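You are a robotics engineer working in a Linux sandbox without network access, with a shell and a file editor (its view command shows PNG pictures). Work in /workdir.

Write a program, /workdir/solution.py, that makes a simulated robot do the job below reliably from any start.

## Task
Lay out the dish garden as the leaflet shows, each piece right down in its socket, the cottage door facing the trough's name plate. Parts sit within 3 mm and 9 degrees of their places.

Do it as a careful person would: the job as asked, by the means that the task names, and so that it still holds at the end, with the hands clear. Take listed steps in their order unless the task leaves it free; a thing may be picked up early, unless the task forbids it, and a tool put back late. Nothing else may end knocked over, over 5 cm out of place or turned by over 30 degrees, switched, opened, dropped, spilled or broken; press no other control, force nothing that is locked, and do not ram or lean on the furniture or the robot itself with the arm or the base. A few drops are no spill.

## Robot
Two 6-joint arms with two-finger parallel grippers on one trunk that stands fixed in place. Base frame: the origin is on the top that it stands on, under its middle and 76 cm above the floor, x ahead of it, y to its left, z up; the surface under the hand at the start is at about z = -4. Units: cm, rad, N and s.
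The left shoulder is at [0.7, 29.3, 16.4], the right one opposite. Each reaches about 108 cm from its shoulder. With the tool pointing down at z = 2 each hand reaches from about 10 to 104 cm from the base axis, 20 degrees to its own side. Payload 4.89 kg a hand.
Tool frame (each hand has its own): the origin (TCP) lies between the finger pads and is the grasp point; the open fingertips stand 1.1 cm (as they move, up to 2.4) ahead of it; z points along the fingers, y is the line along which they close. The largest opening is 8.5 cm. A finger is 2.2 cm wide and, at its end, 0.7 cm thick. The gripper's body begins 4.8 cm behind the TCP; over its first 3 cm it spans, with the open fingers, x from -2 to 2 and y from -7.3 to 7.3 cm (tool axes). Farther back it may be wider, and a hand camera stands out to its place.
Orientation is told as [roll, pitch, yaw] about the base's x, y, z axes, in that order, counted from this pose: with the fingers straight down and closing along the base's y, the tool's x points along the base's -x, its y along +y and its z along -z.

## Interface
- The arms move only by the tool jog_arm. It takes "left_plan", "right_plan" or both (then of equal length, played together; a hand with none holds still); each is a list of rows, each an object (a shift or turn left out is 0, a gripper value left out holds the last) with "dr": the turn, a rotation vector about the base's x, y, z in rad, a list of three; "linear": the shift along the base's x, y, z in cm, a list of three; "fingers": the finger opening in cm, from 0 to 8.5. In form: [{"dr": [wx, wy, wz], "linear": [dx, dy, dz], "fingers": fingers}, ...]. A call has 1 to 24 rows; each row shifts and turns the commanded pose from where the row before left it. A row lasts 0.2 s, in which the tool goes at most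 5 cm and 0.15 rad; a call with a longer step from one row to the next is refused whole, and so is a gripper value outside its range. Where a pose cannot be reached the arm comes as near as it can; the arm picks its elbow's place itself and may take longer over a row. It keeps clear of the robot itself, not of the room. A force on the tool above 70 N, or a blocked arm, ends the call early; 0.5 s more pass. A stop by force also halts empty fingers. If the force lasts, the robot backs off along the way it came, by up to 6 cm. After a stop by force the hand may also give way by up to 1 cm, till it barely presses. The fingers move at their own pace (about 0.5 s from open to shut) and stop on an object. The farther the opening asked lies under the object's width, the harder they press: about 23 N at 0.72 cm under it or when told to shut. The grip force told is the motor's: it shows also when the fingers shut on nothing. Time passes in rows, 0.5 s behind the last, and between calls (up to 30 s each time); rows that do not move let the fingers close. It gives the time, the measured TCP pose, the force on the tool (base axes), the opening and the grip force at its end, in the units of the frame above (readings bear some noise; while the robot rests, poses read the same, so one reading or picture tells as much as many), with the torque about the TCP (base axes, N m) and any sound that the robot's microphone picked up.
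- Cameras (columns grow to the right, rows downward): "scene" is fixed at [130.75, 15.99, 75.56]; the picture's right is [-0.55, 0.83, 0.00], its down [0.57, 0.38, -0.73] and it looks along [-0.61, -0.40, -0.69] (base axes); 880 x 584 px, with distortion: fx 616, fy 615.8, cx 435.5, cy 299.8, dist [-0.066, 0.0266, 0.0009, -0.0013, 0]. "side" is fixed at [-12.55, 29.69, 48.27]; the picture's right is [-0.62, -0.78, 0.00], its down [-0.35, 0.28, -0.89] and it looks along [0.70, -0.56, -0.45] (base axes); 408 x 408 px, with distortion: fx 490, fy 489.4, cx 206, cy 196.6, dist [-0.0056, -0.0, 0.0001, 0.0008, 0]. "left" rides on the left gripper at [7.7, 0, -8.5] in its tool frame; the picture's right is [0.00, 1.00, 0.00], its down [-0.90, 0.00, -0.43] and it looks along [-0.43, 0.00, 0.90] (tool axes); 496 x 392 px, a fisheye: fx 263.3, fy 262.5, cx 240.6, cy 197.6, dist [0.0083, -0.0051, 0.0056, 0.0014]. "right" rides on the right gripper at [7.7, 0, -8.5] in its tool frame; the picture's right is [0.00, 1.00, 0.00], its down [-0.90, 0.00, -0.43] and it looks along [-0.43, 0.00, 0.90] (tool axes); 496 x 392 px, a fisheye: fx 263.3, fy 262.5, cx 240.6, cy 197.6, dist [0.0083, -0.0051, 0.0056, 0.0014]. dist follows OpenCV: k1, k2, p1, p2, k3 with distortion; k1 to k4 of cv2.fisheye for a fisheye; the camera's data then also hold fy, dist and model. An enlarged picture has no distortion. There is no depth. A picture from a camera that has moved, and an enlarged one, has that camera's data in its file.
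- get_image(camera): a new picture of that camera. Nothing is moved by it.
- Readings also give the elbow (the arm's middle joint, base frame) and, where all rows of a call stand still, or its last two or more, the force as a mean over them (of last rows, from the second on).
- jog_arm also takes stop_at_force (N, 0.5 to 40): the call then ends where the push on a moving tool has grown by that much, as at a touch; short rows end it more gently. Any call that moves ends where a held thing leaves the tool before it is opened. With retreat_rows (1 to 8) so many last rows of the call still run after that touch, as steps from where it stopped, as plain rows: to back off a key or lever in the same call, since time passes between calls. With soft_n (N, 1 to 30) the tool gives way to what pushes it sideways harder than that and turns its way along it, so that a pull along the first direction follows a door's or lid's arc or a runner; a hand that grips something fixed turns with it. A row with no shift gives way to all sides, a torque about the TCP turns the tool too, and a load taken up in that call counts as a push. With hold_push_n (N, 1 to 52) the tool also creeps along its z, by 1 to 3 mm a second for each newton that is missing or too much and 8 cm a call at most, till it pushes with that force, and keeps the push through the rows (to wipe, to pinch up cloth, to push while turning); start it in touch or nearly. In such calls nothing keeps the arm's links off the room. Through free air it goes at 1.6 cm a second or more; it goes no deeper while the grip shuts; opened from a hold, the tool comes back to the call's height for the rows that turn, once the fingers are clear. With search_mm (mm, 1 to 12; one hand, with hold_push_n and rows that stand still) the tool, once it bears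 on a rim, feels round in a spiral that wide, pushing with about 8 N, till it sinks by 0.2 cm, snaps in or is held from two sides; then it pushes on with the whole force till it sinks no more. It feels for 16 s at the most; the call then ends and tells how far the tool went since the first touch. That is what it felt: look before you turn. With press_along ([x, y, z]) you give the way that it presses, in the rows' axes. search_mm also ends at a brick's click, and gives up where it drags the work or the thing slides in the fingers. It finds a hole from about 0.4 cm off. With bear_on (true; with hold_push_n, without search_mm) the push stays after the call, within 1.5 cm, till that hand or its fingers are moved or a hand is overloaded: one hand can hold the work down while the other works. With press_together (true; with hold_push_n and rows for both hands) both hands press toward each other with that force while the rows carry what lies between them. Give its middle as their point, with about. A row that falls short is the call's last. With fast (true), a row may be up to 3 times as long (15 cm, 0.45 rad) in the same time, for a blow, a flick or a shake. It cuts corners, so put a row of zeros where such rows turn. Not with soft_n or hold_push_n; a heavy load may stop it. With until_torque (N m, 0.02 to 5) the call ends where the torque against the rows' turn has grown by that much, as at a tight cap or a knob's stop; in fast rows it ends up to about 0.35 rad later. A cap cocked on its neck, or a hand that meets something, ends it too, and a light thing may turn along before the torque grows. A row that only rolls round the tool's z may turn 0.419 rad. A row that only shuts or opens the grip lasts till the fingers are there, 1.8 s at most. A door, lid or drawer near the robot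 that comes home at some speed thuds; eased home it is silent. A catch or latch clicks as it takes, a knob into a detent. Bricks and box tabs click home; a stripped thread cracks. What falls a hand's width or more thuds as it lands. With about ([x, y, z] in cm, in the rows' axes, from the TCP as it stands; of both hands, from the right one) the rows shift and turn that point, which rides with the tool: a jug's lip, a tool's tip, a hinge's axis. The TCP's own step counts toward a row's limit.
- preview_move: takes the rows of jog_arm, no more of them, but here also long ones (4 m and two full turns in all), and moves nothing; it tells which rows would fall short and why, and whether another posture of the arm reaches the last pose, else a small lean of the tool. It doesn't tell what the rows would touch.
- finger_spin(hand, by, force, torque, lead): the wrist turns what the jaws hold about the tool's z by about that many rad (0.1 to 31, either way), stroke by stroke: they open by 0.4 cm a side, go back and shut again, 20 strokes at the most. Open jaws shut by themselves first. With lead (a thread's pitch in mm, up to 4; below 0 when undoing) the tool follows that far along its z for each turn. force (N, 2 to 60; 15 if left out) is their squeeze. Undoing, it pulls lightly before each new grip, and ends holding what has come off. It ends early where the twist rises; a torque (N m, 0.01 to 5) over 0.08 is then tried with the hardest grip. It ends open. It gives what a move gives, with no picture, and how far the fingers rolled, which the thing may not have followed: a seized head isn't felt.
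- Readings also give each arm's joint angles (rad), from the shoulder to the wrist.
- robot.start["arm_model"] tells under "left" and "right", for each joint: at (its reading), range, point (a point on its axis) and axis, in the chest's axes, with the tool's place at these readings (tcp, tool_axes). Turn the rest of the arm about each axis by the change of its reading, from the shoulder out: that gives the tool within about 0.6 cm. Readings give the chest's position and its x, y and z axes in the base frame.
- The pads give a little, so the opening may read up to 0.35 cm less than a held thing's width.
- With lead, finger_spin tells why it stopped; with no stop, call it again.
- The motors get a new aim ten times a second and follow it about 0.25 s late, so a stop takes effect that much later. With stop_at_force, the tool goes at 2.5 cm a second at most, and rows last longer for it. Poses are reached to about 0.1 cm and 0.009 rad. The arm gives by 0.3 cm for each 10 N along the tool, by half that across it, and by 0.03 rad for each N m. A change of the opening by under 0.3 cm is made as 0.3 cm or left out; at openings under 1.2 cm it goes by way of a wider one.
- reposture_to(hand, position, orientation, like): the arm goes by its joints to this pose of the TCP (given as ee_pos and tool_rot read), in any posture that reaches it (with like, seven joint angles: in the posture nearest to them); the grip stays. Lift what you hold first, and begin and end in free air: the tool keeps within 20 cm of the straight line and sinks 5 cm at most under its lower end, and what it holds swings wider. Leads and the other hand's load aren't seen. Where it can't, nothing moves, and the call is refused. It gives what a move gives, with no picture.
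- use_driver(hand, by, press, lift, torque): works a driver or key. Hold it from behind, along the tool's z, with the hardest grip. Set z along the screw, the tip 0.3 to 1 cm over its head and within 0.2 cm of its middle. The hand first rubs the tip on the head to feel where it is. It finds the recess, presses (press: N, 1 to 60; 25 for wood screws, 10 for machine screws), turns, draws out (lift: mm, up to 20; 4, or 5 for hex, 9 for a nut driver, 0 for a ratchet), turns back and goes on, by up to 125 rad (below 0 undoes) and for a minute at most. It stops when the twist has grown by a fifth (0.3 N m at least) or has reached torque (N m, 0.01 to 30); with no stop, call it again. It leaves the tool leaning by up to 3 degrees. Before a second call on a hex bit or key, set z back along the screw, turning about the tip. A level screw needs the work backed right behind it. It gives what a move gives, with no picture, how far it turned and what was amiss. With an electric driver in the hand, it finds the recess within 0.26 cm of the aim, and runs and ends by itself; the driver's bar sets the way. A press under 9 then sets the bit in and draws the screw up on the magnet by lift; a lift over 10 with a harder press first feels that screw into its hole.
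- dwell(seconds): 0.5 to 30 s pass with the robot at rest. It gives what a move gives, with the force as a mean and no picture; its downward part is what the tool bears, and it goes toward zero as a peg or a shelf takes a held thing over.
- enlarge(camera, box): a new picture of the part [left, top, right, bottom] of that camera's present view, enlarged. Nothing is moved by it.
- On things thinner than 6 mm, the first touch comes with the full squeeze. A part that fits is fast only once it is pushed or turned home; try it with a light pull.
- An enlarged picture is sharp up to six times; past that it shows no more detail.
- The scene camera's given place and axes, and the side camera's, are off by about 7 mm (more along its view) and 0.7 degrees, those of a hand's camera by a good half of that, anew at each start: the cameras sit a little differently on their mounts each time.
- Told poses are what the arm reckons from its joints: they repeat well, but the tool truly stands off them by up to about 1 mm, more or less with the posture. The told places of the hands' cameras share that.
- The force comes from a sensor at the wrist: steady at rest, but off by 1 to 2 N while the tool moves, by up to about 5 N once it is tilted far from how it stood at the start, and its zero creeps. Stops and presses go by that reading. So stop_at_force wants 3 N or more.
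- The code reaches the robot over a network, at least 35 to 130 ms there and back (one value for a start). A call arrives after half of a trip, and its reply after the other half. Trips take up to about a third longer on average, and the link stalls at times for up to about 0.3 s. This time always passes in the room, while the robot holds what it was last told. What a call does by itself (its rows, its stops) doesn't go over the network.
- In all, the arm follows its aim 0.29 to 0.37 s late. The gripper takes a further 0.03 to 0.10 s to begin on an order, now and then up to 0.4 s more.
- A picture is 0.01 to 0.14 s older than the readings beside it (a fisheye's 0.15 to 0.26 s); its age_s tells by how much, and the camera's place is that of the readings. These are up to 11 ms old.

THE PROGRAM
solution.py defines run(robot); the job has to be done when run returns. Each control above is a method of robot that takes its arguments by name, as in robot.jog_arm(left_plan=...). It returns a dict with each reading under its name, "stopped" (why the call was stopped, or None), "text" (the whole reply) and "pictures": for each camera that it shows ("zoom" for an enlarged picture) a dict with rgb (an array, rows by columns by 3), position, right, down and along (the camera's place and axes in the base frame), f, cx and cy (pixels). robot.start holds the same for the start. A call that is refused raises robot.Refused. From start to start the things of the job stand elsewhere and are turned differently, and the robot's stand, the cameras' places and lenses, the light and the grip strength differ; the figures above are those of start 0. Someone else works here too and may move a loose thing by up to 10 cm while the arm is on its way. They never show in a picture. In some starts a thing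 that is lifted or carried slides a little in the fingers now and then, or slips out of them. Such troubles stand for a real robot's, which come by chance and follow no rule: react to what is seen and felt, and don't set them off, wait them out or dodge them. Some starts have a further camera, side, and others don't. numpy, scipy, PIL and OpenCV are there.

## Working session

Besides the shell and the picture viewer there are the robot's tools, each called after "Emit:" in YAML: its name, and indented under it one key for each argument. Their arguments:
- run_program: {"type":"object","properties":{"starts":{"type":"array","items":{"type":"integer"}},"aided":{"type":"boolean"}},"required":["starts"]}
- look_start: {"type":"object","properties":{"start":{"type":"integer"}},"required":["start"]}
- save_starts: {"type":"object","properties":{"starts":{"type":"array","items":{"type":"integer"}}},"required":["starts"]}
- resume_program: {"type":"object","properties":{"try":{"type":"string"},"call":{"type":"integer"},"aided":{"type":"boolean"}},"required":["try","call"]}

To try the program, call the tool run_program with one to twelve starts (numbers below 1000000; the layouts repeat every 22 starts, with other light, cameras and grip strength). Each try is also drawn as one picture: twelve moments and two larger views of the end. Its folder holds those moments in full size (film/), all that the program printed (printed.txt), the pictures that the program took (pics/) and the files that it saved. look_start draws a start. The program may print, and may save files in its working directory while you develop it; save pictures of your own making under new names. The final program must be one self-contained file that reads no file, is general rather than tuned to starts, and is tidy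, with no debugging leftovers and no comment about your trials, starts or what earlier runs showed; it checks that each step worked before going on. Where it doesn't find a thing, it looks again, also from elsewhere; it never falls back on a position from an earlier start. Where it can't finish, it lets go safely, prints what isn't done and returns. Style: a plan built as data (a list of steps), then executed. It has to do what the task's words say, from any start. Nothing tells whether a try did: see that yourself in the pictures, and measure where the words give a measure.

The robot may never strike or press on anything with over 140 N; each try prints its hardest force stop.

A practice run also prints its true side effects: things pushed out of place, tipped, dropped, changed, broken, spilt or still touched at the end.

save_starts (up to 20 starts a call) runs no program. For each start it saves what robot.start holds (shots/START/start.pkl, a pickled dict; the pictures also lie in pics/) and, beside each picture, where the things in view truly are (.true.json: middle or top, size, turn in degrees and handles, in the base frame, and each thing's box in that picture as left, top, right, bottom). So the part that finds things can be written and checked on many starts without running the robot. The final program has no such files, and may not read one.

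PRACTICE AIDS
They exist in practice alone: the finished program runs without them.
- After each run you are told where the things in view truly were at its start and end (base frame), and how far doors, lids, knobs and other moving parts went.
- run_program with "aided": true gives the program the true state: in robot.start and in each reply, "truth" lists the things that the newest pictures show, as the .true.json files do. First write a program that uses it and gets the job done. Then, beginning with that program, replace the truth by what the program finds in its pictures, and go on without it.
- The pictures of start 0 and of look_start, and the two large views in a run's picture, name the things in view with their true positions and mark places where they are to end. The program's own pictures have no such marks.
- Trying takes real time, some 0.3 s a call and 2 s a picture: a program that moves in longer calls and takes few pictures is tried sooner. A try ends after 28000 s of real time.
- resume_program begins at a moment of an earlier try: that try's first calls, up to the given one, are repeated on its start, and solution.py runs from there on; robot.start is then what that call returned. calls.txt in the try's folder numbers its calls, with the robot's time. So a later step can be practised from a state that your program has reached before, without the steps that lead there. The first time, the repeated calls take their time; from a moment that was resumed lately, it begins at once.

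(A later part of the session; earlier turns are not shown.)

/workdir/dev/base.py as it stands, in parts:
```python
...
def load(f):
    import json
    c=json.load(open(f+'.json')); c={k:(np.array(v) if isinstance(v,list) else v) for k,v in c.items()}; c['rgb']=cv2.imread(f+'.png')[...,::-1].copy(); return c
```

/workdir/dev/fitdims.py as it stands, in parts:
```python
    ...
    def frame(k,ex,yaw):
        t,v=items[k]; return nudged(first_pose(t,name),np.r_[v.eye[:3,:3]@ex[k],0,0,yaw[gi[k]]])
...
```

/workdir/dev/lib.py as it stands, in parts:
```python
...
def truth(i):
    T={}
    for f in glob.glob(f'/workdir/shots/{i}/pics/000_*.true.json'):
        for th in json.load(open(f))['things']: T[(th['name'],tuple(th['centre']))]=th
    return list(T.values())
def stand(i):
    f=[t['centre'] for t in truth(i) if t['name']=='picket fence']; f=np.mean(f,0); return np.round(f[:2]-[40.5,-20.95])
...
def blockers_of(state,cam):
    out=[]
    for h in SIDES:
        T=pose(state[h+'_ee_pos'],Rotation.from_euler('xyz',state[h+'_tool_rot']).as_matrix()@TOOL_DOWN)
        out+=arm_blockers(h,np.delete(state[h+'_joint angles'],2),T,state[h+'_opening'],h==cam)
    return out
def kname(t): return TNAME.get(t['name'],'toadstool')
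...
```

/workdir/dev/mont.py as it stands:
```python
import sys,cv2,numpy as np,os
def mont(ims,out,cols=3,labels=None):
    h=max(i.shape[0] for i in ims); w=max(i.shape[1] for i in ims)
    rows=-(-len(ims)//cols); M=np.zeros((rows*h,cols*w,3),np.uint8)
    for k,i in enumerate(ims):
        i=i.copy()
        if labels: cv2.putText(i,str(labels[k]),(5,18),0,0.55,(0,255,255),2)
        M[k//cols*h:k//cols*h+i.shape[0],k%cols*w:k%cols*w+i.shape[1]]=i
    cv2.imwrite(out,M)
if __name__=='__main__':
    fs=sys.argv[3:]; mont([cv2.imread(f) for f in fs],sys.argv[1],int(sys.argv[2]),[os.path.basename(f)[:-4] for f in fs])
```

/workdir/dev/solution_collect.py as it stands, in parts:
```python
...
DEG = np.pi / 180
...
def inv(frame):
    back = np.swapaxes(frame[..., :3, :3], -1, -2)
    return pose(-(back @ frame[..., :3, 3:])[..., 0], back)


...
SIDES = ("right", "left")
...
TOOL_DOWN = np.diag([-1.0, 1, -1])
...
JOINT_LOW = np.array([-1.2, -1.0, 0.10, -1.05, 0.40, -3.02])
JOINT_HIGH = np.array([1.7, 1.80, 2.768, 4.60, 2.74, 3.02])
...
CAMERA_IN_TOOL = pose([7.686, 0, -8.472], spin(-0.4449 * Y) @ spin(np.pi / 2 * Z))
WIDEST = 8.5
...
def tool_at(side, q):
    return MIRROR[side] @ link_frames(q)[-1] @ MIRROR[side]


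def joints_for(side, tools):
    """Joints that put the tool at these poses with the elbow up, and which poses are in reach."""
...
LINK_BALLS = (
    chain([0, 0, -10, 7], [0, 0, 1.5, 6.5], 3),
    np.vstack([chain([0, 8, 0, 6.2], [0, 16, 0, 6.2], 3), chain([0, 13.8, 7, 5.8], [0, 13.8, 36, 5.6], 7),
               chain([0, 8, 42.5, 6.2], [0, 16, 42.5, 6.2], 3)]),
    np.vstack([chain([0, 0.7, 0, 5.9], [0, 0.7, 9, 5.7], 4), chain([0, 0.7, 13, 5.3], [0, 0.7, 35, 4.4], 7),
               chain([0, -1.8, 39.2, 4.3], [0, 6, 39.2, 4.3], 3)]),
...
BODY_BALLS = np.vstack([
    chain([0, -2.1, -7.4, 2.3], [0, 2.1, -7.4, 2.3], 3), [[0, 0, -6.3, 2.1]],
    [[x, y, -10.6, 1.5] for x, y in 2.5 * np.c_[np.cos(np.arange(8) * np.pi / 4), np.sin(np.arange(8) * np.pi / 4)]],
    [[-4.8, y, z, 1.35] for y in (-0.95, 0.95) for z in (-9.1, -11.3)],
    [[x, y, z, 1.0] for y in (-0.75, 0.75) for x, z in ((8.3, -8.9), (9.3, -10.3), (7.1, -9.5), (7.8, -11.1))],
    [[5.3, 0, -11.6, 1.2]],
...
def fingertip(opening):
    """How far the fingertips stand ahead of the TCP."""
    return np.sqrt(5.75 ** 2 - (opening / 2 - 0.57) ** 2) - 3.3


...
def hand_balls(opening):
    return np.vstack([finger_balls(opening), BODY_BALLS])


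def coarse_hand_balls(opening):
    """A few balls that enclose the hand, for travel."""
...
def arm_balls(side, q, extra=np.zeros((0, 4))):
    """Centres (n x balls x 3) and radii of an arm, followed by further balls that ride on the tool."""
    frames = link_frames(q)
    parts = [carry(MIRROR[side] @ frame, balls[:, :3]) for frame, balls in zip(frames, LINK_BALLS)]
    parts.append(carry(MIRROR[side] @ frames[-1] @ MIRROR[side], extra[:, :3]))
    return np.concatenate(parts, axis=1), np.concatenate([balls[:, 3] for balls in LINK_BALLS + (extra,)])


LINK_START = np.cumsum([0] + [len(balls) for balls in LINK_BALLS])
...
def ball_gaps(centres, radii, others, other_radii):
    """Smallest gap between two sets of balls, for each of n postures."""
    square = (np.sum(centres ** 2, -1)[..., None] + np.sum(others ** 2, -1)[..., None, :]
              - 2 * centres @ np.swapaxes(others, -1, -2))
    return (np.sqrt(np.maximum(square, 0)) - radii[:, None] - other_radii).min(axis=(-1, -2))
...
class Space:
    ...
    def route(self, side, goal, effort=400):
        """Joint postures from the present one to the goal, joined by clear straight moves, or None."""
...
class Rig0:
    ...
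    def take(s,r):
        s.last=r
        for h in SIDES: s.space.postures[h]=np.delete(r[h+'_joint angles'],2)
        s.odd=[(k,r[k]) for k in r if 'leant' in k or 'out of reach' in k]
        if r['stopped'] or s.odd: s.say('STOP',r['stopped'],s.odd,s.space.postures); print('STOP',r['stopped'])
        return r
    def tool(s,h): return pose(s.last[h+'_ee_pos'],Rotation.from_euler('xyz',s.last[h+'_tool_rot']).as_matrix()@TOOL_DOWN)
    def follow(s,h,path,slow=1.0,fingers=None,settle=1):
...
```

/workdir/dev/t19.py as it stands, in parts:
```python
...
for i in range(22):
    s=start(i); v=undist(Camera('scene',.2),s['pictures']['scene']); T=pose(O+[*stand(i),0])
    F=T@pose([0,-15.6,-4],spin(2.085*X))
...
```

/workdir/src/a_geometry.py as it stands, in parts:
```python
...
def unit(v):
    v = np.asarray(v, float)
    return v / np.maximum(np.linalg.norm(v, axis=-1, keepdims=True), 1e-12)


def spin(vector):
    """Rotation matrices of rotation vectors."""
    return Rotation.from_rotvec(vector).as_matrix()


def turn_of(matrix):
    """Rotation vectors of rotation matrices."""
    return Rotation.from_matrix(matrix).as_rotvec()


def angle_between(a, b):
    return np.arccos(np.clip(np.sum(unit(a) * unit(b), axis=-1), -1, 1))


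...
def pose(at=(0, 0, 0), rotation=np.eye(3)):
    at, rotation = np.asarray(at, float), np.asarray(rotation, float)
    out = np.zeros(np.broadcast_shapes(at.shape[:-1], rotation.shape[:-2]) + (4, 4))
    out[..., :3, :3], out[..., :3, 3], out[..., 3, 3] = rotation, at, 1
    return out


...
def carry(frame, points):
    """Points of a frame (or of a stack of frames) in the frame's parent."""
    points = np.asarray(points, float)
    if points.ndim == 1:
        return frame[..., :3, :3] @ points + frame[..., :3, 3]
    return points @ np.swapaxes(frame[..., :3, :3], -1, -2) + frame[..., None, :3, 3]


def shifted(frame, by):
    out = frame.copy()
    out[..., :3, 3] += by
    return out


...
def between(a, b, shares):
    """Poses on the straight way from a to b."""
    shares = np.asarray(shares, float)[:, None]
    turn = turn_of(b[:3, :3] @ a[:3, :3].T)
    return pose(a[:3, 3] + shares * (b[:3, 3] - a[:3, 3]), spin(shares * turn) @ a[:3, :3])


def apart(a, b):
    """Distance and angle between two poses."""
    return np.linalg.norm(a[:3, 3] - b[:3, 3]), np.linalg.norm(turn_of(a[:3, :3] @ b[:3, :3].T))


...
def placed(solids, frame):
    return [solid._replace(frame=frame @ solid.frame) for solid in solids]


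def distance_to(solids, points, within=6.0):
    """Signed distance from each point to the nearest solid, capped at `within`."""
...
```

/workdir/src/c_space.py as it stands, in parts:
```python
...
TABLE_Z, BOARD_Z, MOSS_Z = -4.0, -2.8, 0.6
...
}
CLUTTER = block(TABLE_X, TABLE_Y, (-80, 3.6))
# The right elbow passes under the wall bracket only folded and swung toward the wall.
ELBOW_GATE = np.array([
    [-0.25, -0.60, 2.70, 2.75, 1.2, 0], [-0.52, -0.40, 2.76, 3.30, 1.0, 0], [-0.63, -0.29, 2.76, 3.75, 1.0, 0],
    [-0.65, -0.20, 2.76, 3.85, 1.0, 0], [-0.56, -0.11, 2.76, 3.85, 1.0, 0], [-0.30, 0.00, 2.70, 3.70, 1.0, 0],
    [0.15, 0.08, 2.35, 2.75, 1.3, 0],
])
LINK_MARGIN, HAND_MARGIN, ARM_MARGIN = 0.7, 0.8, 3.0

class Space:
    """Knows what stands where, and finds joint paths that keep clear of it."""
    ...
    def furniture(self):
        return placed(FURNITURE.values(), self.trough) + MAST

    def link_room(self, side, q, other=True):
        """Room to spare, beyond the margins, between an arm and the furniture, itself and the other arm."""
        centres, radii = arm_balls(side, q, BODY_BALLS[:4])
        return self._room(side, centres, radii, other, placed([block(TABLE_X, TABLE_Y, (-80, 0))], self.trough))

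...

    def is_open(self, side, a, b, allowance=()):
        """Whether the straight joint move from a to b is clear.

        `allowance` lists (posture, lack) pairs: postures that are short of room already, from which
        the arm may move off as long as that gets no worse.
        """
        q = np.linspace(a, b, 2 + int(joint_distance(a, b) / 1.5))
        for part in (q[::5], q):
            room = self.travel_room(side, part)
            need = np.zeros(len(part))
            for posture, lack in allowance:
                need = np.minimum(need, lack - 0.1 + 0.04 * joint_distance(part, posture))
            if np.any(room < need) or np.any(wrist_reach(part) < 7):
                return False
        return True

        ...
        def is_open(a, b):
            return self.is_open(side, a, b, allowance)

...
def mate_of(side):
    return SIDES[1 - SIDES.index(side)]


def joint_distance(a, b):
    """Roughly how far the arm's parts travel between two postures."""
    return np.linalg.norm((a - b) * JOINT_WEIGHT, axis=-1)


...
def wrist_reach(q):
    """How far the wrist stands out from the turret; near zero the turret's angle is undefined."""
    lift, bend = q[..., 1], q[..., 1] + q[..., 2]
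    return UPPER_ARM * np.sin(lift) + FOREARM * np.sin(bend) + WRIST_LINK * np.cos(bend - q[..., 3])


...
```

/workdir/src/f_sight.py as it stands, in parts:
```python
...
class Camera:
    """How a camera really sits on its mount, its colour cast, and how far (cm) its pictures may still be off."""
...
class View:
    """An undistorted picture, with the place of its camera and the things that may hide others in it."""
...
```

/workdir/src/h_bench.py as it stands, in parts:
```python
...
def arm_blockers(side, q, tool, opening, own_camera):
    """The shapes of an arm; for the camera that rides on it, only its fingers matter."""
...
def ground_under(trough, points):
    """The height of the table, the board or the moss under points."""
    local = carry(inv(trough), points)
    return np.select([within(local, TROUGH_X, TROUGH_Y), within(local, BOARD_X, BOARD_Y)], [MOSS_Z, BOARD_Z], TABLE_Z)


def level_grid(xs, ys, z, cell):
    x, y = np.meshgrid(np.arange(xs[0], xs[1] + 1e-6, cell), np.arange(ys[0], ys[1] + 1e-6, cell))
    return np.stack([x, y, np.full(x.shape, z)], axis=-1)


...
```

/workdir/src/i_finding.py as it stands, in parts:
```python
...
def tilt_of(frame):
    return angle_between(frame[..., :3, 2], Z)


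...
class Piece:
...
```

```bash
cd /workdir; python - <<'EOF'
p='src/c_space.py'; s=open(p).read()
a=s.index('    def link_room(self'); b=s.index('    def is_open(self')
s=s[:a]+'''    def link_room(self, side, q):
        """Room to spare, beyond the margins, that an arm leaves to the furniture, the things and itself."""
        return self._room(side, *arm_balls(side, q, BODY_BALLS[[1, 16, 20]] * [1, 1, 1, 0]), LINK_START[5])

    def travel_room(self, side, q):
        """The same with the hand and its load, which stay above all that is on the table, and with the other arm."""
        centres, radii = arm_balls(side, q, self.riding[side])
        return np.minimum(self._room(side, centres, radii, len(radii)), self.mate_room(side, q, self.postures[mate_of(side)]))

    def mate_room(self, side, q, mate_posture):
        mate = mate_of(side)
        return ball_gaps(*arm_balls(side, q, self.riding[side]), *arm_balls(mate, mate_posture, self.riding[mate])) - ARM_MARGIN

    def _room(self, side, centres, radii, count):
        first, hand, own = LINK_START[1], LINK_START[4], LINK_START[2] + 9
        solids = self.furniture() + placed([CLUTTER], self.trough) + self.tall
        gaps = distance_to(solids, centres[:, first:count], 10.0) - radii[first:count]
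        to_itself = ball_gaps(centres[:, hand + 2:], radii[hand + 2:], centres[:, :own], radii[:own])
        return np.minimum(gaps.min(1) - MARGIN, to_itself - 1.5)

'''+s[b:]
s=s.replace('LINK_MARGIN, HAND_MARGIN, ARM_MARGIN = 0.7, 0.8, 3.0','MARGIN, ARM_MARGIN = 0.7, 3.0')
open(p,'w').write(s)
EOF
python - <<'EOF'
exec(open('/workdir/dev/lib.py').read())
print(LINK_START,len(BODY_BALLS)); print(BODY_BALLS)
EOF
```

```text
[ 0  3 16 30 35 41] 25
[[  0.    -2.1   -7.4    2.3 ]
 [  0.     0.    -7.4    2.3 ]
 [  0.     2.1   -7.4    2.3 ]
 [  0.     0.    -6.3    2.1 ]
 [  2.5    0.   -10.6    1.5 ]
 [  1.77   1.77 -10.6    1.5 ]
 [  0.     2.5  -10.6    1.5 ]
 [ -1.77   1.77 -10.6    1.5 ]
 [ -2.5    0.   -10.6    1.5 ]
 [ -1.77  -1.77 -10.6    1.5 ]
 [ -0.    -2.5  -10.6    1.5 ]
 [  1.77  -1.77 -10.6    1.5 ]
 [ -4.8   -0.95  -9.1    1.35]
 [ -4.8   -0.95 -11.3    1.35]
 [ -4.8    0.95  -9.1    1.35]
 [ -4.8    0.95 -11.3    1.35]
 [  8.3   -0.75  -8.9    1.  ]
 [  9.3   -0.75 -10.3    1.  ]
 [  7.1   -0.75  -9.5    1.  ]
 [  7.8   -0.75 -11.1    1.  ]
 [  8.3    0.75  -8.9    1.  ]
 [  9.3    0.75 -10.3    1.  ]
 [  7.1    0.75  -9.5    1.  ]
 [  7.8    0.75 -11.1    1.  ]
 [  5.3    0.   -11.6    1.2 ]]
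```

```bash
cd /workdir; python - <<'EOF'
p='src/c_space.py'; s=open(p).read()
a=s.index('    def link_room(self'); b=s.index('    def is_open(self')
s=s[:a]+'''    def link_room(self, side, q, count=LINK_START[4]):
        """Room to spare between an arm's first `count` balls and all that stands about, and between hand and arm."""
        centres, radii = arm_balls(side, q, self.riding[side])
        first, hand, own = LINK_START[1], LINK_START[4] + 2, LINK_START[2] + 9
        solids = self.furniture() + placed([CLUTTER], self.trough) + self.tall
        gaps = distance_to(solids, centres[:, first:count], 5.0 + radii.max()) - radii[first:count]
        to_itself = ball_gaps(centres[:, hand:], radii[hand:], centres[:, :own], radii[:own])
        return np.minimum(gaps.min(1) - MARGIN, to_itself - 2 * MARGIN)

    def mate_room(self, side, q, mate_posture):
        mate = mate_of(side)
        return ball_gaps(*arm_balls(side, q, self.riding[side]), *arm_balls(mate, mate_posture, self.riding[mate])) - ARM_MARGIN

    def travel_room(self, side, q):
        """Room to spare for a whole arm and its load, which travel above all that is on the table."""
        return np.minimum(self.link_room(side, q, None), self.mate_room(side, q, self.postures[mate_of(side)]))

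'''+s[b:]
open(p,'w').write(s)
EOF
cat > src/j_moves.py <<'EOF'
# ---------------------------------------------------------------- choosing how to take a piece and where to put it

# `take` is the tool's pose at the piece, `goal` the piece's pose once it is set down.
Move = namedtuple("Move", "cost side pinch take goal staged postures")
NO_MOVE = Move(np.inf, *[None] * 6)
Reach = namedtuple("Reach", "costs low high")
STAGE_AIMS = [(-20, 26), (-6, 24), (-34, 26), (8, 24)]


def ceiling_at(space, point):
    """The height above which a hand or its load is free to travel near a point."""
    tops = [solid.frame[2, 3] + np.abs(solid.frame[2, :3]) @ solid.half for solid in space.tall
            if np.linalg.norm((solid.frame[:3, 3] - point)[:2]) < 8]
    return max([CLUTTER_TOP] + tops) + MARGIN + 0.2


def raised(space, tools, balls):
    """Tool poses lifted straight up, till these balls that ride on the tool are free to travel."""
    lowest = (carry(tools, balls[:, :3])[..., 2] - balls[:, 3]).min(-1)
    ceiling = ceiling_at(space, tools.reshape(-1, 4, 4)[0, :3, 3])
    return shifted(tools, np.maximum(ceiling - lowest, 2.0)[..., None] * Z)


def squared(kind, frame):
    """The frame of a round piece turned about its own axis so that its y is level."""
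    if kind.repeats or tilt_of(frame) < 0.01:
        return frame
    return frame @ pose(rotation=spin(np.arctan2(frame[2, 1], frame[2, 0]) * Z))


def shortfall(room, least, enough):
    """A cost that is 0 from `enough` on, grows to 1 at `least`, and is infinite below."""
    return np.where(room < least, np.inf, np.clip((enough - room) / (enough - least), 0, 1))


class Planner:
    """Weighs all holds of both hands on one piece, at the place where it is and where it is to go."""

    def __init__(self, space, piece, others, goal):
        self.space, self.kind, self.goal = space, piece.kind, goal
        self.ground = placed(BENCH, space.trough)
        self.things = space.furniture() + [
            solid for other in others for drop in (0, 1.5) for solid in placed(other.kind.bulk, shifted(other.frame, -drop * Z))]
        self.known = {}

    def reaches(self, frame):
        """For each pinch and hand, the cost and the joints of every hold in every like position of the piece."""
        key = frame.tobytes()
        if key not in self.known:
            self.known[key] = [self._reach(frame, holds) for holds in self.kind.holds]
        return self.known[key]

    def _reach(self, frame, holds):
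        tools = (frame @ self.kind.same @ holds.tools[:, None]).reshape(-1, 4, 4)
        middle, pinch = carry(frame, self.kind.shape.middle), holds.pinch
        tilts = angle_between(tools[:, :3, 2], -Z)
        sight = unit(carry(tools, CAMERA_IN_TOOL[:3, 3]) - middle)
        costs = np.where(tilts < 75 * DEG, 0.4 * tilts ** 2 + 0.25 * sight[:, 2] ** 2, np.inf)
        costs += 2 * np.abs(tools[:, :3, 1] @ Z) * (tilt_of(frame) > 45 * DEG)
        corners = np.array([[x, y, fingertip(pinch.width), 0] for x in (-PAD_HALF, PAD_HALF)
                            for y in (-pinch.width / 2 - 0.6, -pinch.width / 2, pinch.width / 2, pinch.width / 2 + 0.6)])
        hand = np.vstack([hand_balls(pinch.span), LINK_BALLS[4]])
        for solids, balls, least, enough in ((self.ground, corners, 0.12, 0.4), (self.ground, hand, 0.12, 0.4),
                                             (self.things, hand, 0.25, 1.2)):
            live = np.flatnonzero(np.isfinite(costs))
            solids = [solid for solid in solids if distance_to([solid], middle, 30.0) < 30]
            gaps = distance_to(solids, carry(tools[live], balls[:, :3]), 6.0) - balls[:, 3]
            costs[live] += 0.5 * shortfall(gaps.min(1, initial=np.inf), least, enough)
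        high = raised(self.space, tools, coarse_hand_balls(pinch.span))
        high[:, 2, 3] = np.maximum(high[:, 2, 3], tools[:, 2, 3] + ceiling_at(self.space, middle) - middle[2] + self.kind.shape.radius)
        shape = (len(holds.tools), len(self.kind.same))
        return {side: Reach(*(values.reshape(shape + values.shape[1:]) for values in self._arm(side, tools, high, costs.copy())))
                for side in SIDES}

    def _arm(self, side, low, high, costs):
        joints = np.zeros((2, len(costs), 6))
        for postures, tools in zip(joints, (low, high)):
            live = np.flatnonzero(np.isfinite(costs))
            if len(live):
                postures[live], reachable = joints_for(side, tools[live])
                costs[live] += np.where(reachable & (wrist_reach(postures[live]) > 9), 0, np.inf)
            live = np.flatnonzero(np.isfinite(costs))
            if len(live):
                q = postures[live]
                costs[live] += 0.2 * shortfall(self.space.link_room(side, q), 0.0, 3.0)
                costs[live] += 0.3 * shortfall(np.minimum(q - JOINT_LOW, JOINT_HIGH - q).min(1), 0.02, 0.25)
        costs[joint_distance(*joints) > 45] = np.inf
        return costs, *joints

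    def hop(self, start, end, staged=False, from_here=True):
        """The cheapest move of the piece from one pose to another."""
        best = NO_MOVE
        for holds, here, there in zip(self.kind.holds, self.reaches(start), self.reaches(end)):
            for side in SIDES:
                first, second, rows = here[side], there[side], np.arange(len(holds.tools))
                taking = first.costs + from_here * joint_distance(first.high, self.space.postures[side]) / 250
                i = taking.argmin(1)
                leaving = second.costs + joint_distance(second.high, first.high[rows, i][:, None]) / 250
                j = leaving.argmin(1)
                costs = holds.costs + taking[rows, i] + leaving[rows, j]
                k = costs.argmin()
                if costs[k] < best.cost:
                    same = self.kind.same
                    postures = np.array([first.high[k, i[k]], first.low[k, i[k]], second.high[k, j[k]], second.low[k, j[k]]])
                    best = Move(costs[k], side, holds.pinch, start @ same[i[k]] @ holds.tools[k],
                                end @ same[j[k]] @ inv(same[i[k]]), staged, postures)
        return best

    @cached_property
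    def stage_spots(self):
        """Free spots on the open table, where a piece can be set down to be taken anew."""
        spots = []
        for aim in STAGE_AIMS:
            around = carry(self.space.trough, level_grid((-6, 6), (-2, 8), TABLE_Z, 2.0).reshape(-1, 3) + [*aim, 0])
            room = distance_to(self.things, around + 1.5 * Z, 8.0)
            spots.append(around[np.argmax(room - 0.05 * np.linalg.norm(around - carry(self.space.trough, [*aim, 0]), axis=1))])
        return spots

    def stagings(self, spot, upright):
        if upright:
            turns = spin(np.outer(np.arange(0, 180, 60) * DEG if self.kind.repeats else [0], Z))
        else:
            sides = spin(np.pi / 2 * Y) @ spin(np.outer([0, np.pi / 2] if self.kind.repeats in (1, 2) else [0], Z))
            turns = (spin(np.outer(np.arange(0, 360, 60) * DEG, Z))[:, None] @ sides).reshape(-1, 3, 3)
        return [pose(spot - (self.kind.body.corners @ turn[2]).min() * Z, turn) for turn in turns]

    def best(self, frame):
        """The move straight to the goal or, where there is no good one, to a spot from which there is."""
        start = squared(self.kind, frame)
        best = self.hop(start, self.goal)
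        for upright in (True, False):
            for spot in self.stage_spots:
                if best.cost < GOOD_MOVE + best.staged * (STAGING_COST + GOOD_MOVE) if best.side else False:
                    return best
                for stage in self.stagings(spot, upright):
                    move = self.hop(start, stage, staged=True)
                    if move.side:
                        onward = min(self.hop(stage, self.goal, from_here=False).cost, 9.0 + 3 * (not upright))
                        best = min(best, move._replace(cost=move.cost + onward + STAGING_COST), key=lambda move: move.cost)
        return best


GOOD_MOVE, STAGING_COST = 3.5, 1.0
EOF
sed -i 's/^CLUTTER = block(TABLE_X, TABLE_Y, (-80, 3.6))/CLUTTER_TOP = 3.6\nCLUTTER = block(TABLE_X, TABLE_Y, (-80, CLUTTER_TOP))/' src/c_space.py
cat > dev/t22.py <<'EOF'
exec(open('/workdir/dev/lib.py').read())
PL=[('echeveria',None,(-10.8,-5.6,-1.0)),('nerve plant',None,(-6,-5.5,-1.0)),('fern',None,(2,-5.5,-1.0)),('cottage',None,(8.7,-4.5,-.45)),('cottage roof',None,(8.7,-4.5,3.05)),('chimney',None,(7.5,-4.5,4.35)),
('beehive',None,(-10.6,0,-.57)),('bridge',None,(-2.8,1.2,-.8)),('well',None,(4.7,1.7,-.3)),('yellow toadstool',None,(-5.6,6.2,-.55)),('red toadstool',None,(11,1.4,-.55)),('fence',None,(3.8,6.6,-.9)),('fence',None,(10,6.6,-.9)),('lantern post',None,(-10.1,5.8,-.6)),('firebox',None,(-10.1,5.8,3.0)),('lantern roof',None,(-10.1,5.8,4.8))]
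rng=np.random.default_rng(0)
def true_pieces(i):
    T=truth(i); out=[]; used=[]
    for name,_,at in PL:
        t=next(t for t in T if (kname(t)==name or kname(t)=='toadstool' and 'toad' in name) and not any(t is u for u in used)); used.append(t)
        k=KINDS[name]; R=spin((t['yaw']+180)*DEG*Z)
        if t['tilt']>3: R=spin(rng.uniform(0,7)*Z)@spin(t['tilt']*DEG*(X if k.repeats else Y))
        f=pose(t['centre']-R@[0,0,t['size'][2]/2],R)
        if t['tilt']>3:
            tr=pose(O+[*stand(i),0]); P=carry(f,k.body.corners); f=shifted(f,(ground_under(tr,P)-P[:,2]).max()*Z)
        out.append(Piece(k,f,t['tilt']<=3))
    return out
if __name__=='__main__':
  res=[]
  for i in map(int,sys.argv[1:]):
    tr=pose(O+[*stand(i),0]); sp=Space(tr); P=true_pieces(i)
    sp.postures={'left':joints_for('left',pose([45,40,22],spin(-.5*Z)@TOOL_DOWN))[0][0],'right':ELBOW_GATE[-1].copy()}
    print('layout',i)
    for p,(name,_,at) in zip(P,PL):
        for hop in range(3):
            t0=time.time(); pl=Planner(sp,p,[o for o in P if o is not p],tr@pose(at)); m=pl.best(p.frame)
            if not m.side: print('   NONE',name,p.middle-tr[:3,3],round(tilt_of(p.frame)/DEG)); break
            put=m.goal@inv(squared(p.kind,p.frame))@m.take
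            print(f"  {name:17s} at {(p.middle-tr[:3,3]).round(0)} tilt {tilt_of(p.frame)/DEG:3.0f} {m.side:5s} w{m.pinch.width} cost {m.cost:.1f} tilts {angle_between(m.take[:3,2],-Z)/DEG:.0f}/{angle_between(put[:3,2],-Z)/DEG:.0f} {'STAGED %s %.0f'%((m.goal[:3,3]-tr[:3,3]).round(0),tilt_of(m.goal)/DEG) if m.staged else ''} {time.time()-t0:.1f}s")
            res.append((i,name,m)); sp.postures[m.side]=m.postures[2]; p.frame=m.goal
            if not m.staged: break
        p.frame=tr@pose(at); sp.tall+=[s for s in placed(p.kind.bulk,p.frame) if s.frame[2,3]+s.half[2]>3.6]
  pickle.dump([(i,n,tuple(m[:2])+(m.postures,)) for i,n,m in res],open(f'/workdir/dev/moves_{sys.argv[1]}.pkl','wb'))
EOF
time python dev/t22.py 0 17
```

```text
layout 0
  echeveria         at [-39. -19.  -1.] tilt   0 left  w2.4 cost 1.8 tilts 10/10  0.6s
  nerve plant       at [26.  1. -0.] tilt   0 right w2.4 cost 2.3 tilts 30/30  0.4s
   NONE fern [ 22.95 -20.83  -2.61] 85
  cottage           at [-31. -13.  -1.] tilt   0 right w4.6 cost 1.5 tilts 10/10  0.3s
  cottage roof      at [-19.   5.  -1.] tilt   0 right w5.4 cost 2.4 tilts 30/30  0.3s
  chimney           at [-44.  -4.  -1.] tilt   0 right w1.4 cost 2.6 tilts 20/20  0.3s
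  beehive           at [ 2. 12. -1.] tilt   0 left  w2.6 cost 1.7 tilts 0/0  0.3s
  bridge            at [-19.  -9.  -1.] tilt   0 left  w2.42 cost 0.9 tilts 10/10  0.3s
  well              at [-30.  18.  -1.] tilt   0 right w3.0 cost 0.9 tilts 10/10  0.3s
  yellow toadstool  at [-16.  15.  -1.] tilt   0 right w2.5 cost 0.5 tilts 20/20  1.1s
  red toadstool     at [-57.  -5.  -2.] tilt 163 right w2.5 cost 7.0 tilts 59/20 STAGED [-20.  26.  -3.] 90 2.3s
  red toadstool     at [-21.  28.  -3.] tilt  90 right w2.5 cost 2.3 tilts 60/30  0.9s
  fence             at [-39.  -5.  -1.] tilt   0 left  w4.6 cost 1.3 tilts 30/30  0.2s
  fence             at [-39.   2.  -1.] tilt   0 left  w0.44 cost 1.8 tilts 30/30  0.1s
  lantern post      at [-26.  -4.  -1.] tilt   0 left  w1.2 cost 0.9 tilts 10/10  0.9s
   NONE firebox [ 14.4  -18.63  -2.84] 90
  lantern roof      at [-56.   9.  -3.] tilt   0 left  w3.4 cost 2.1 tilts 0/0  1.4s
layout 17
  echeveria         at [-21.  -3.  -0.] tilt   0 left  w2.4 cost 1.6 tilts 10/10  0.6s
  nerve plant       at [18. -8. -0.] tilt   0 right w2.4 cost 2.2 tilts 30/30  0.4s
  fern              at [17. 14. -0.] tilt   0 left  w2.4 cost 1.4 tilts 20/20  0.4s
  cottage           at [-31. -13.  -1.] tilt   0 right w4.6 cost 1.5 tilts 10/10  0.2s
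  cottage roof      at [-42. -18.  -2.] tilt   9 left  w5.4 cost 2.9 tilts 41/50  0.2s
  chimney           at [-56.   3.  -2.] tilt   0 left  w1.4 cost 2.5 tilts 40/40  0.3s
  beehive           at [26.  3. -1.] tilt   0 right w2.6 cost 3.0 tilts 30/30  0.3s
  bridge            at [-44.  -1.  -1.] tilt   0 left  w2.42 cost 1.3 tilts 10/10  0.2s
  well              at [-46. -22.  -3.] tilt  90 left  w3.0 cost 3.8 tilts 40/40 STAGED [-20.  26.  -3.] 90 1.4s
  well              at [-21.  28.  -3.] tilt  90 right w3.0 cost 1.6 tilts 50/40  0.2s
  yellow toadstool  at [-38.   6.  -1.] tilt   0 left  w2.5 cost 0.6 tilts 20/20  1.3s
  red toadstool     at [-32.  14.  -1.] tilt   0 left  w2.5 cost 1.2 tilts 50/50  1.5s
  fence             at [-39.  -5.  -1.] tilt   0 left  w4.6 cost 1.3 tilts 10/10  0.2s
  fence             at [-39.   2.  -1.] tilt   0 left  w0.44 cost 1.5 tilts 20/20  0.1s
  lantern post      at [-39.  13.  -1.] tilt   0 left  w1.2 cost 1.1 tilts 10/10  0.7s
  firebox           at [-3. 13. -2.] tilt   0 left  w2.3 cost 0.9 tilts 20/20  1.8s
  lantern roof      at [-52.  -3.  -1.] tilt  38 left  w3.4 cost 0.7 tilts 2/40  1.7s
real	0m26.982s
user	0m26.368s
sys	0m0.608s
```

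```bash
cd /workdir; cat dev/t16.py | head -50; python - <<'EOF'
exec(open('/workdir/dev/lib.py').read())
F=pickle.load(open('/workdir/dev/fits.pkl','rb')); print(type(F),len(F)); print(list(F.items())[0] if isinstance(F,dict) else F[0])
EOF
```

```text
from lib import *
cal=pickle.load(open('cal3.pkl','rb')); R=[]
for i in(0,17,3,21,14,5):
    T,L=logviews(i,cal)
    tags={}
    for e in L:
        if isinstance(e['tag'],dict): tags.setdefault((e['tag']['name'],tuple(e['tag']['centre'])),(e['tag'],[]))[1].append(e)
    for t,es in tags.values():
        for e in es: pass
        vs=[e['view'] for e in es]; t0=time.time(); res=[]
        for k in([kname(t)] if kname(t)!='toadstool' else['red toadstool','yellow toadstool']):
            S=Search(KINDS[k],vs,np.array(t['centre']),1.0,T); a=S.standing(); b=S.tumbled() if t['tilt']>3 or KINDS[k].repeats!=1 else UNSEEN; res.append((best_of([a,b]),k,a.quality,b.quality))
        f,k,qa,qb=max(res,key=lambda r:r[0].quality); p=Piece(KINDS[k],f.frame); c=compare(p,[t])
        if c is None: print(i,k,'MISSING'); continue
        ag=[qa,qb,facing(p.kind.shape,f.frame,vs)]
        print(i,f'{k:17} q {f.quality:.2f} d {c[0]} tilt {c[1]:.0f}/{c[2]} yaw {c[3]:.0f}',np.array(ag),[e['cam'][0] for e in es],round(time.time()-t0,1))
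        R.append((i,k,f.frame,[L.index(e) if False else next(n for n,x in enumerate(L) if x is e) for e in es],t))
pickle.dump(R,open('fits.pkl','wb'))
<class 'list'> 96
(0, 'cottage', array([[  1.  ,  -0.  ,   0.  ,  48.44],
       [  0.  ,   1.  ,   0.  , -31.77],
       [ -0.  ,  -0.  ,   1.  ,  -2.83],
       [  0.  ,   0.  ,   0.  ,   1.  ]]), [3, 40, 53], {'name': 'cottage', 'centre': [48.5, -31.8, -0.7], 'size': [4.6, 3.6, 4.2], 'yaw': -180.0, 'tilt': 0, 'foot_top_z': [-2.8, 1.4]})
```

```bash
cd /workdir; cat > src/k_rig.py <<'EOF'
# ---------------------------------------------------------------- moving and looking

class Setback(Exception):
    """Something did not go as it should; the message says what."""


ROW_SHIFT, ROW_TURN, CALL_ROWS = 4.6, 0.135, 24
STILL = {"linear": [0, 0, 0]}


def steps_between(tools):
    """For each step from one pose to the next, the share of a row's limits that it takes."""
    turns = turn_of(tools[1:, :3, :3] @ np.swapaxes(tools[:-1, :3, :3], 1, 2))
    shifts = np.diff(tools[:, :3, 3], axis=0)
    return np.maximum(np.linalg.norm(shifts, axis=1) / ROW_SHIFT, np.linalg.norm(turns, axis=1) / ROW_TURN)


class Rig:
    """The robot's controls, in terms of poses, joint paths and views."""

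    def __init__(self, robot):
        self.robot, self.space = robot, Space(np.eye(4))
        self.cameras = {name: Camera(name, 0.06 if name in SIDES else 0.2) for name in robot.start["pictures"]}
        self.take(robot.start)

    def take(self, reading):
        self.reading = reading
        for side in SIDES:
            self.space.postures[side] = np.delete(reading[side + "_joint angles"], 2)

    def tool(self, side):
        axes = Rotation.from_euler("xyz", self.reading[side + "_tool_rot"]).as_matrix()
        return pose(self.reading[side + "_ee_pos"], axes @ TOOL_DOWN)

    def opening(self, side):
        return self.reading[side + "_opening"]

    def jog(self, side, rows, **options):
        """Plays rows; tells whether they ran to their end."""
        try:
            self.take(self.robot.jog_arm(**{side + "_plan": rows}, **options))
        except self.robot.Refused as refusal:
            raise Setback(f"a move was refused: {refusal}") from None
        if any("out of reach" in key for key in self.reading):
            raise Setback("a pose was out of reach")
        return not self.reading["stopped"]

    def play(self, side, tools, opening=None, **options):
        """Goes through these poses, a row each, and settles; tells whether it got to the end."""
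        tools = np.concatenate([tools, tools[-1:]])
        for first in range(0, len(tools), CALL_ROWS):
            batch = [self.tool(side), *tools[first:first + CALL_ROWS]]
            rows = [{"linear": (b[:3, 3] - a[:3, 3]).tolist(), "dr": turn_of(b[:3, :3] @ a[:3, :3].T).tolist()}
                    for a, b in zip(batch, batch[1:])]
            if opening is not None:
                rows[0]["fingers"] = float(opening)
            if not self.jog(side, rows, **options):
                return False
        return True

    def line(self, side, goal, pace):
        start = self.tool(side)
        distance, angle = apart(start, goal)
        count = int(max(distance / pace, angle / min(ROW_TURN, pace / 12))) + 1
        return between(start, goal, np.arange(1, count + 1) / count)

    def glide(self, side, goal, pace=2.0):
        """Goes straight to a pose, by `pace` cm a row."""
        if not self.play(side, self.line(side, goal, pace)):
            raise Setback(self.reading["stopped"])

    def feel(self, side, goal, pace, force):
        """Goes straight toward a pose, till the tool is pushed by that force; tells whether it got there."""
        return self.play(side, self.line(side, goal, pace), stop_at_force=force)

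    def grip(self, side, opening):
        self.jog(side, [{"fingers": float(np.clip(opening, 0, WIDEST))}, STILL])

    def follow(self, side, path, opening=None):
        """Follows a joint path, more slowly where there is little room."""
        tools = []
        for a, b in zip(path, path[1:]):
            q = np.linspace(a, b, 2 + int(joint_distance(a, b) / 0.5))
            pace = np.clip(0.4 + self.space.travel_room(side, q[1:]) / 4, 0.4, 1)
            rows = np.r_[0, np.cumsum(steps_between(tool_at(side, q)) / pace)]
            shares = np.interp(np.linspace(0, rows[-1], 2 + int(rows[-1]))[1:], rows, np.linspace(0, 1, len(q)))
            tools += list(tool_at(side, a + np.r_[shares, 1][:, None] * (b - a)))
        if not self.play(side, np.array(tools[:-1]), opening):
            raise Setback(self.reading["stopped"])

    def travel(self, side, posture, opening=None, effort=400):
        """Goes round all obstacles to a posture; tells whether there was a way."""
        path = self.space.route(side, posture, effort)
        if path:
            self.follow(side, path, opening)
        return bool(path)

    def raw_pixels(self, name, points):
        """Where points lie in a camera's own, distorted picture."""
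        lens = self.robot.start["pictures"][name]
        told = self.tool(name) @ CAMERA_IN_TOOL if name in SIDES else View.of(None, lens).told
        local = carry(inv(told @ self.cameras[name].mount), points)
        angle = angle_between(local, Z)[..., None]
        square = np.tan(np.minimum(angle, 1.0)) ** 2
        out = angle if name in SIDES else np.sqrt(square) * (1 + lens["dist"][0] * square + lens["dist"][1] * square ** 2)
        return unit(local[..., :2]) * out * lens["f"] + [lens["cx"], lens["cy"]]

    def look(self, name, points=None):
        """An enlarged view of these points, or of all that the camera sees; None where they are out of its sight."""
        size = np.array(self.robot.start["pictures"][name]["rgb"].shape[1::-1])
        low, high = np.zeros(2), size - 1
        if points is not None:
            pixels = self.raw_pixels(name, points)
            middle, half = (pixels.max(0) + pixels.min(0)) / 2, np.maximum(np.ptp(pixels, axis=0), size.max() / 6) / 2
            low, high = np.maximum(middle - half, low), np.minimum(middle + half, high)
            if np.any(high - low < np.minimum(half, size / 2)):
                return None
        picture = self.robot.enlarge(camera=name, box=[int(edge) for edge in (*low, *high)])["pictures"]["zoom"]
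        blockers = [(shape, self.space.trough) for shape in SCREENS]
        for side in SIDES:
            blockers += arm_blockers(side, self.space.postures[side], self.tool(side), self.opening(side), side == name)
        return View.of(self.cameras[name], picture, blockers)


def around(spot, radius):
    """Points that span a ball."""
    return spot + radius * unit([[i, j, k] for i in (-1, 0, 1) for j in (-1, 0, 1) for k in (-1, 0, 1)])


def direction(azimuth, elevation):
    return spin(azimuth * DEG * Z) @ spin(-elevation * DEG * Y) @ X
EOF
sed -i 's/around = carry(self.space.trough, level_grid/grid = carry(self.space.trough, level_grid/; s/distance_to(self.things, around + 1.5/distance_to(self.things, grid + 1.5/; s/spots.append(around\[np.argmax(room - 0.05 \* np.linalg.norm(around - /spots.append(grid[np.argmax(room - 0.05 * np.linalg.norm(grid - /' src/j_moves.py
cat > dev/t23.py <<'EOF'
exec(open('/workdir/dev/t22.py').read().split("if __name__")[0])
M=[]
for f in glob.glob('/workdir/dev/moves_*.pkl'): M+=pickle.load(open(f,'rb'))
print(len(M))
rests={'right':[joints_for('right',pose([100,-25,22],spin(-.8*Y)@TOOL_DOWN))[0][0],ELBOW_GATE[-1],ELBOW_GATE[-2],np.array([0.0,0.15,1.9,2.05,1.57,0]),np.array([0.05,1.0,0.5,1.0,1.57,0]),np.array([0.05,1.15,0.3,0.5,1.57,0]),np.array([0.7,0.0,1.2,1.2,1.57,0])],
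'left':[joints_for('left',pose([45,40,22],spin(-.5*Z)@TOOL_DOWN))[0][0],np.array([-0.6,-0.2,2.0,1.8,1.57,0])]}
for side in SIDES:
    mate=mate_of(side)
    for r in rests[mate]:
        rooms=[]; own=[]
        for i,n,(c,s,q) in M:
            if s!=side: continue
            sp=Space(pose(O+[*stand(i),0])); rooms.append(sp.mate_room(side,q,r).min()); own.append(sp.link_room(mate,r,None)[0])
        print(mate,'rest',r,tool_at(mate,r)[0,:3,3],'own',round(min(own),1),'blocked',np.sum(np.array(rooms)<0),'of',len(rooms),np.sort(rooms)[:6])
EOF
(python dev/t22.py 1 2 3 4 5 6 7 8 9 10 > dev/o1.txt &  python dev/t22.py 11 12 13 14 15 16 18 19 20 21 > dev/o2.txt; wait); grep -h -E "layout|NONE|STAGED" dev/o1.txt dev/o2.txt; python dev/t23.py
```

```text
layout 1
  beehive           at [30.  7. -2.] tilt   0 right w2.6 cost 3.8 tilts 30/30 STAGED [-20.  26.  -4.] 0 0.7s
layout 2
   NONE beehive [ 25.7  -17.33  -2.  ] 0
layout 3
   NONE nerve plant [26.42 19.73 -2.7 ] 87
  beehive           at [21. -0. -1.] tilt   0 right w2.6 cost 3.5 tilts 10/10 STAGED [-20.  26.  -4.] 0 0.7s
layout 11
   NONE nerve plant [ 23.31 -19.68  -2.7 ] 87
   NONE fern [29.26  6.49 -2.65] 86
  cottage roof      at [-24.   3.  -1.] tilt   0 left  w5.4 cost 2.9 tilts 10/10 STAGED [-20.  26.  -4.] 0 0.5s
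layout 12
  cottage roof      at [-18.   3.  -1.] tilt   0 left  w5.4 cost 2.9 tilts 10/10 STAGED [-20.  26.  -4.] 0 0.4s
  chimney           at [-19.  -6.  -1.] tilt   0 left  w1.4 cost 3.3 tilts 20/20 STAGED [-20.  26.  -4.] 0 0.4s
  beehive           at [18.  8. -1.] tilt   0 right w2.6 cost 3.4 tilts 10/10 STAGED [-20.  26.  -4.] 0 0.5s
layout 13
  nerve plant       at [ 26. -22.  -2.] tilt   0 right w2.4 cost 4.3 tilts 40/40 STAGED [-20.  26.  -4.] 0 0.8s
  beehive           at [31.  2. -2.] tilt   0 right w2.6 cost 3.8 tilts 30/30 STAGED [-20.  26.  -4.] 0 0.7s
layout 14
  fern              at [ 16. -21.  -1.] tilt   0 right w2.4 cost 4.4 tilts 40/40 STAGED [-20.  26.  -4.] 0 0.7s
  cottage           at [-40. -20.  -2.] tilt  90 left  w4.6 cost 3.8 tilts 20/20 STAGED [-20.  26.  -2.] 90 1.7s
  cottage roof      at [-21.  -7.  -1.] tilt   0 left  w5.4 cost 2.9 tilts 10/10 STAGED [-20.  26.  -4.] 0 0.5s
  beehive           at [ 7. 23. -3.] tilt 106 left  w2.6 cost 13.7 tilts 4/20 STAGED [ 8. 24. -3.] 90 2.1s
  beehive           at [ 9. 22. -3.] tilt  90 left  w2.6 cost 13.3 tilts 20/20 STAGED [ 8. 24. -3.] 90 2.1s
  beehive           at [ 9. 22. -3.] tilt  90 left  w2.6 cost 13.3 tilts 20/20 STAGED [ 8. 24. -3.] 90 2.1s
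layout 15
   NONE nerve plant [ 22.25 -20.13  -2.7 ] 87
  beehive           at [26.  0. -1.] tilt   0 right w2.6 cost 3.7 tilts 30/30 STAGED [-20.  26.  -4.] 0 0.6s
layout 16
  cottage roof      at [-22.  -6.  -1.] tilt   0 left  w5.4 cost 3.3 tilts 10/10 STAGED [-20.  26.  -4.] 0 0.4s
  beehive           at [27. 14. -2.] tilt   0 right w2.6 cost 4.0 tilts 30/30 STAGED [-20.  26.  -4.] 0 0.4s
layout 18
   NONE beehive [ 28.   -19.73  -2.  ] 0
  lantern post      at [-57.  14.  -3.] tilt 107 left  w2.4 cost 4.7 tilts 47/60 STAGED [-20.  26.  -4.] 0 0.7s
layout 19
   NONE fern [ 25.6  -19.93  -1.3 ] 0
  lantern post      at [-43.  20.  -3.] tilt 107 left  w2.4 cost 4.8 tilts 57/50 STAGED [-20.  26.  -4.] 0 0.7s
   NONE firebox [28.8  -9.12 -2.8 ] 0
layout 20
  nerve plant       at [ 8. 22. -3.] tilt  86 left  w2.4 cost 13.8 tilts 14/10 STAGED [ 8. 24. -3.] 90 2.6s
  nerve plant       at [10. 24. -3.] tilt  90 left  w2.4 cost 13.6 tilts 10/10 STAGED [ 8. 24. -3.] 90 2.6s
  nerve plant       at [10. 24. -3.] tilt  90 left  w2.4 cost 13.6 tilts 10/10 STAGED [ 8. 24. -3.] 90 2.5s
  beehive           at [-4. 23. -3.] tilt 106 left  w2.6 cost 13.5 tilts 4/20 STAGED [-6. 24. -3.] 90 2.2s
  beehive           at [-5. 26. -3.] tilt  90 left  w2.6 cost 4.4 tilts 30/60 STAGED [-20.  26.  -4.] 0 0.4s
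layout 21
  echeveria         at [-50. -21.  -3.] tilt  88 right w2.4 cost 7.1 tilts 23/70 STAGED [-20.  26.  -4.] 0 0.5s
  fern              at [14. 20. -3.] tilt  85 left  w2.4 cost 5.5 tilts 29/60 STAGED [-20.  26.  -4.] 0 0.5s
  beehive           at [21. -3. -1.] tilt   0 right w2.6 cost 4.0 tilts 20/20 STAGED [-20.  26.  -4.] 0 0.6s
  lantern post      at [-57.  -5.  -3.] tilt 107 left  w2.4 cost 4.0 tilts 3/20 STAGED [-20.  26.  -3.] 90 2.0s
210
left rest [-0.3  -0.26  2.12  1.86  1.57 -0.8 ] [45. 40. 22.] own 5.1 blocked 3 of 88 [-3.47 -2.22 -0.67 11.74 14.82 16.86]
left rest [-0.6  -0.2   2.    1.8   1.57  0.  ] [46.37 53.36 24.96] own 5.1 blocked 0 of 88 [ 9.86 10.61 11.42 14.09 18.58 19.56]
right rest [0.05 0.89 0.98 2.67 1.6  0.03] [100. -25.  22.] own 5.1 blocked 87 of 122 [-12.22 -11.78 -11.75 -10.96 -10.69 -10.15]
right rest [0.15 0.08 2.35 2.75 1.3  0.  ] [ 48.34 -15.5   10.1 ] own 1.2 blocked 102 of 122 [-10.98 -10.91 -10.85 -10.81 -10.64 -10.62]
right rest [-0.3  0.   2.7  3.7  1.   0. ] [ 51.36 -28.32  20.88] own 1.0 blocked 84 of 122 [-10.62 -10.45 -10.42 -10.08 -10.05 -10.  ]
right rest [0.   0.15 1.9  2.05 1.57 0.  ] [ 57.14 -28.58  16.16] own -2.8 blocked 84 of 122 [-10.12  -9.63  -9.63  -9.61  -9.55  -9.55]
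right rest [0.05 1.   0.5  1.   1.57 0.  ] [ 77.28 -25.    16.11] own 5.1 blocked 92 of 122 [-12.62 -12.18 -11.46 -11.25 -11.25 -11.23]
right rest [0.05 1.15 0.3  0.5  1.57 0.  ] [ 69.09 -25.41  16.28] own 5.1 blocked 109 of 122 [-13.32 -12.97 -12.17 -12.13 -12.06 -11.99]
right rest [0.7  0.   1.2  1.2  1.57 0.  ] [32.95 -1.76 48.91] own -2.6 blocked 11 of 122 [-1.6  -1.39 -1.36 -1.2  -0.77 -0.66]Traceback (most recent call last):
  File "/workdir/dev/t22.py", line 19, in <module>
    tr=pose(O+[*stand(i),0]); sp=Space(tr); P=true_pieces(i)
                                              ~~~~~~~~~~~^^^
  File "/workdir/dev/t22.py", line 8, in true_pieces
    t=next(t for t in T if (kname(t)==name or kname(t)=='toadstool' and 'toad' in name) and not any(t is u for u in used)); used.append(t)
StopIteration
```

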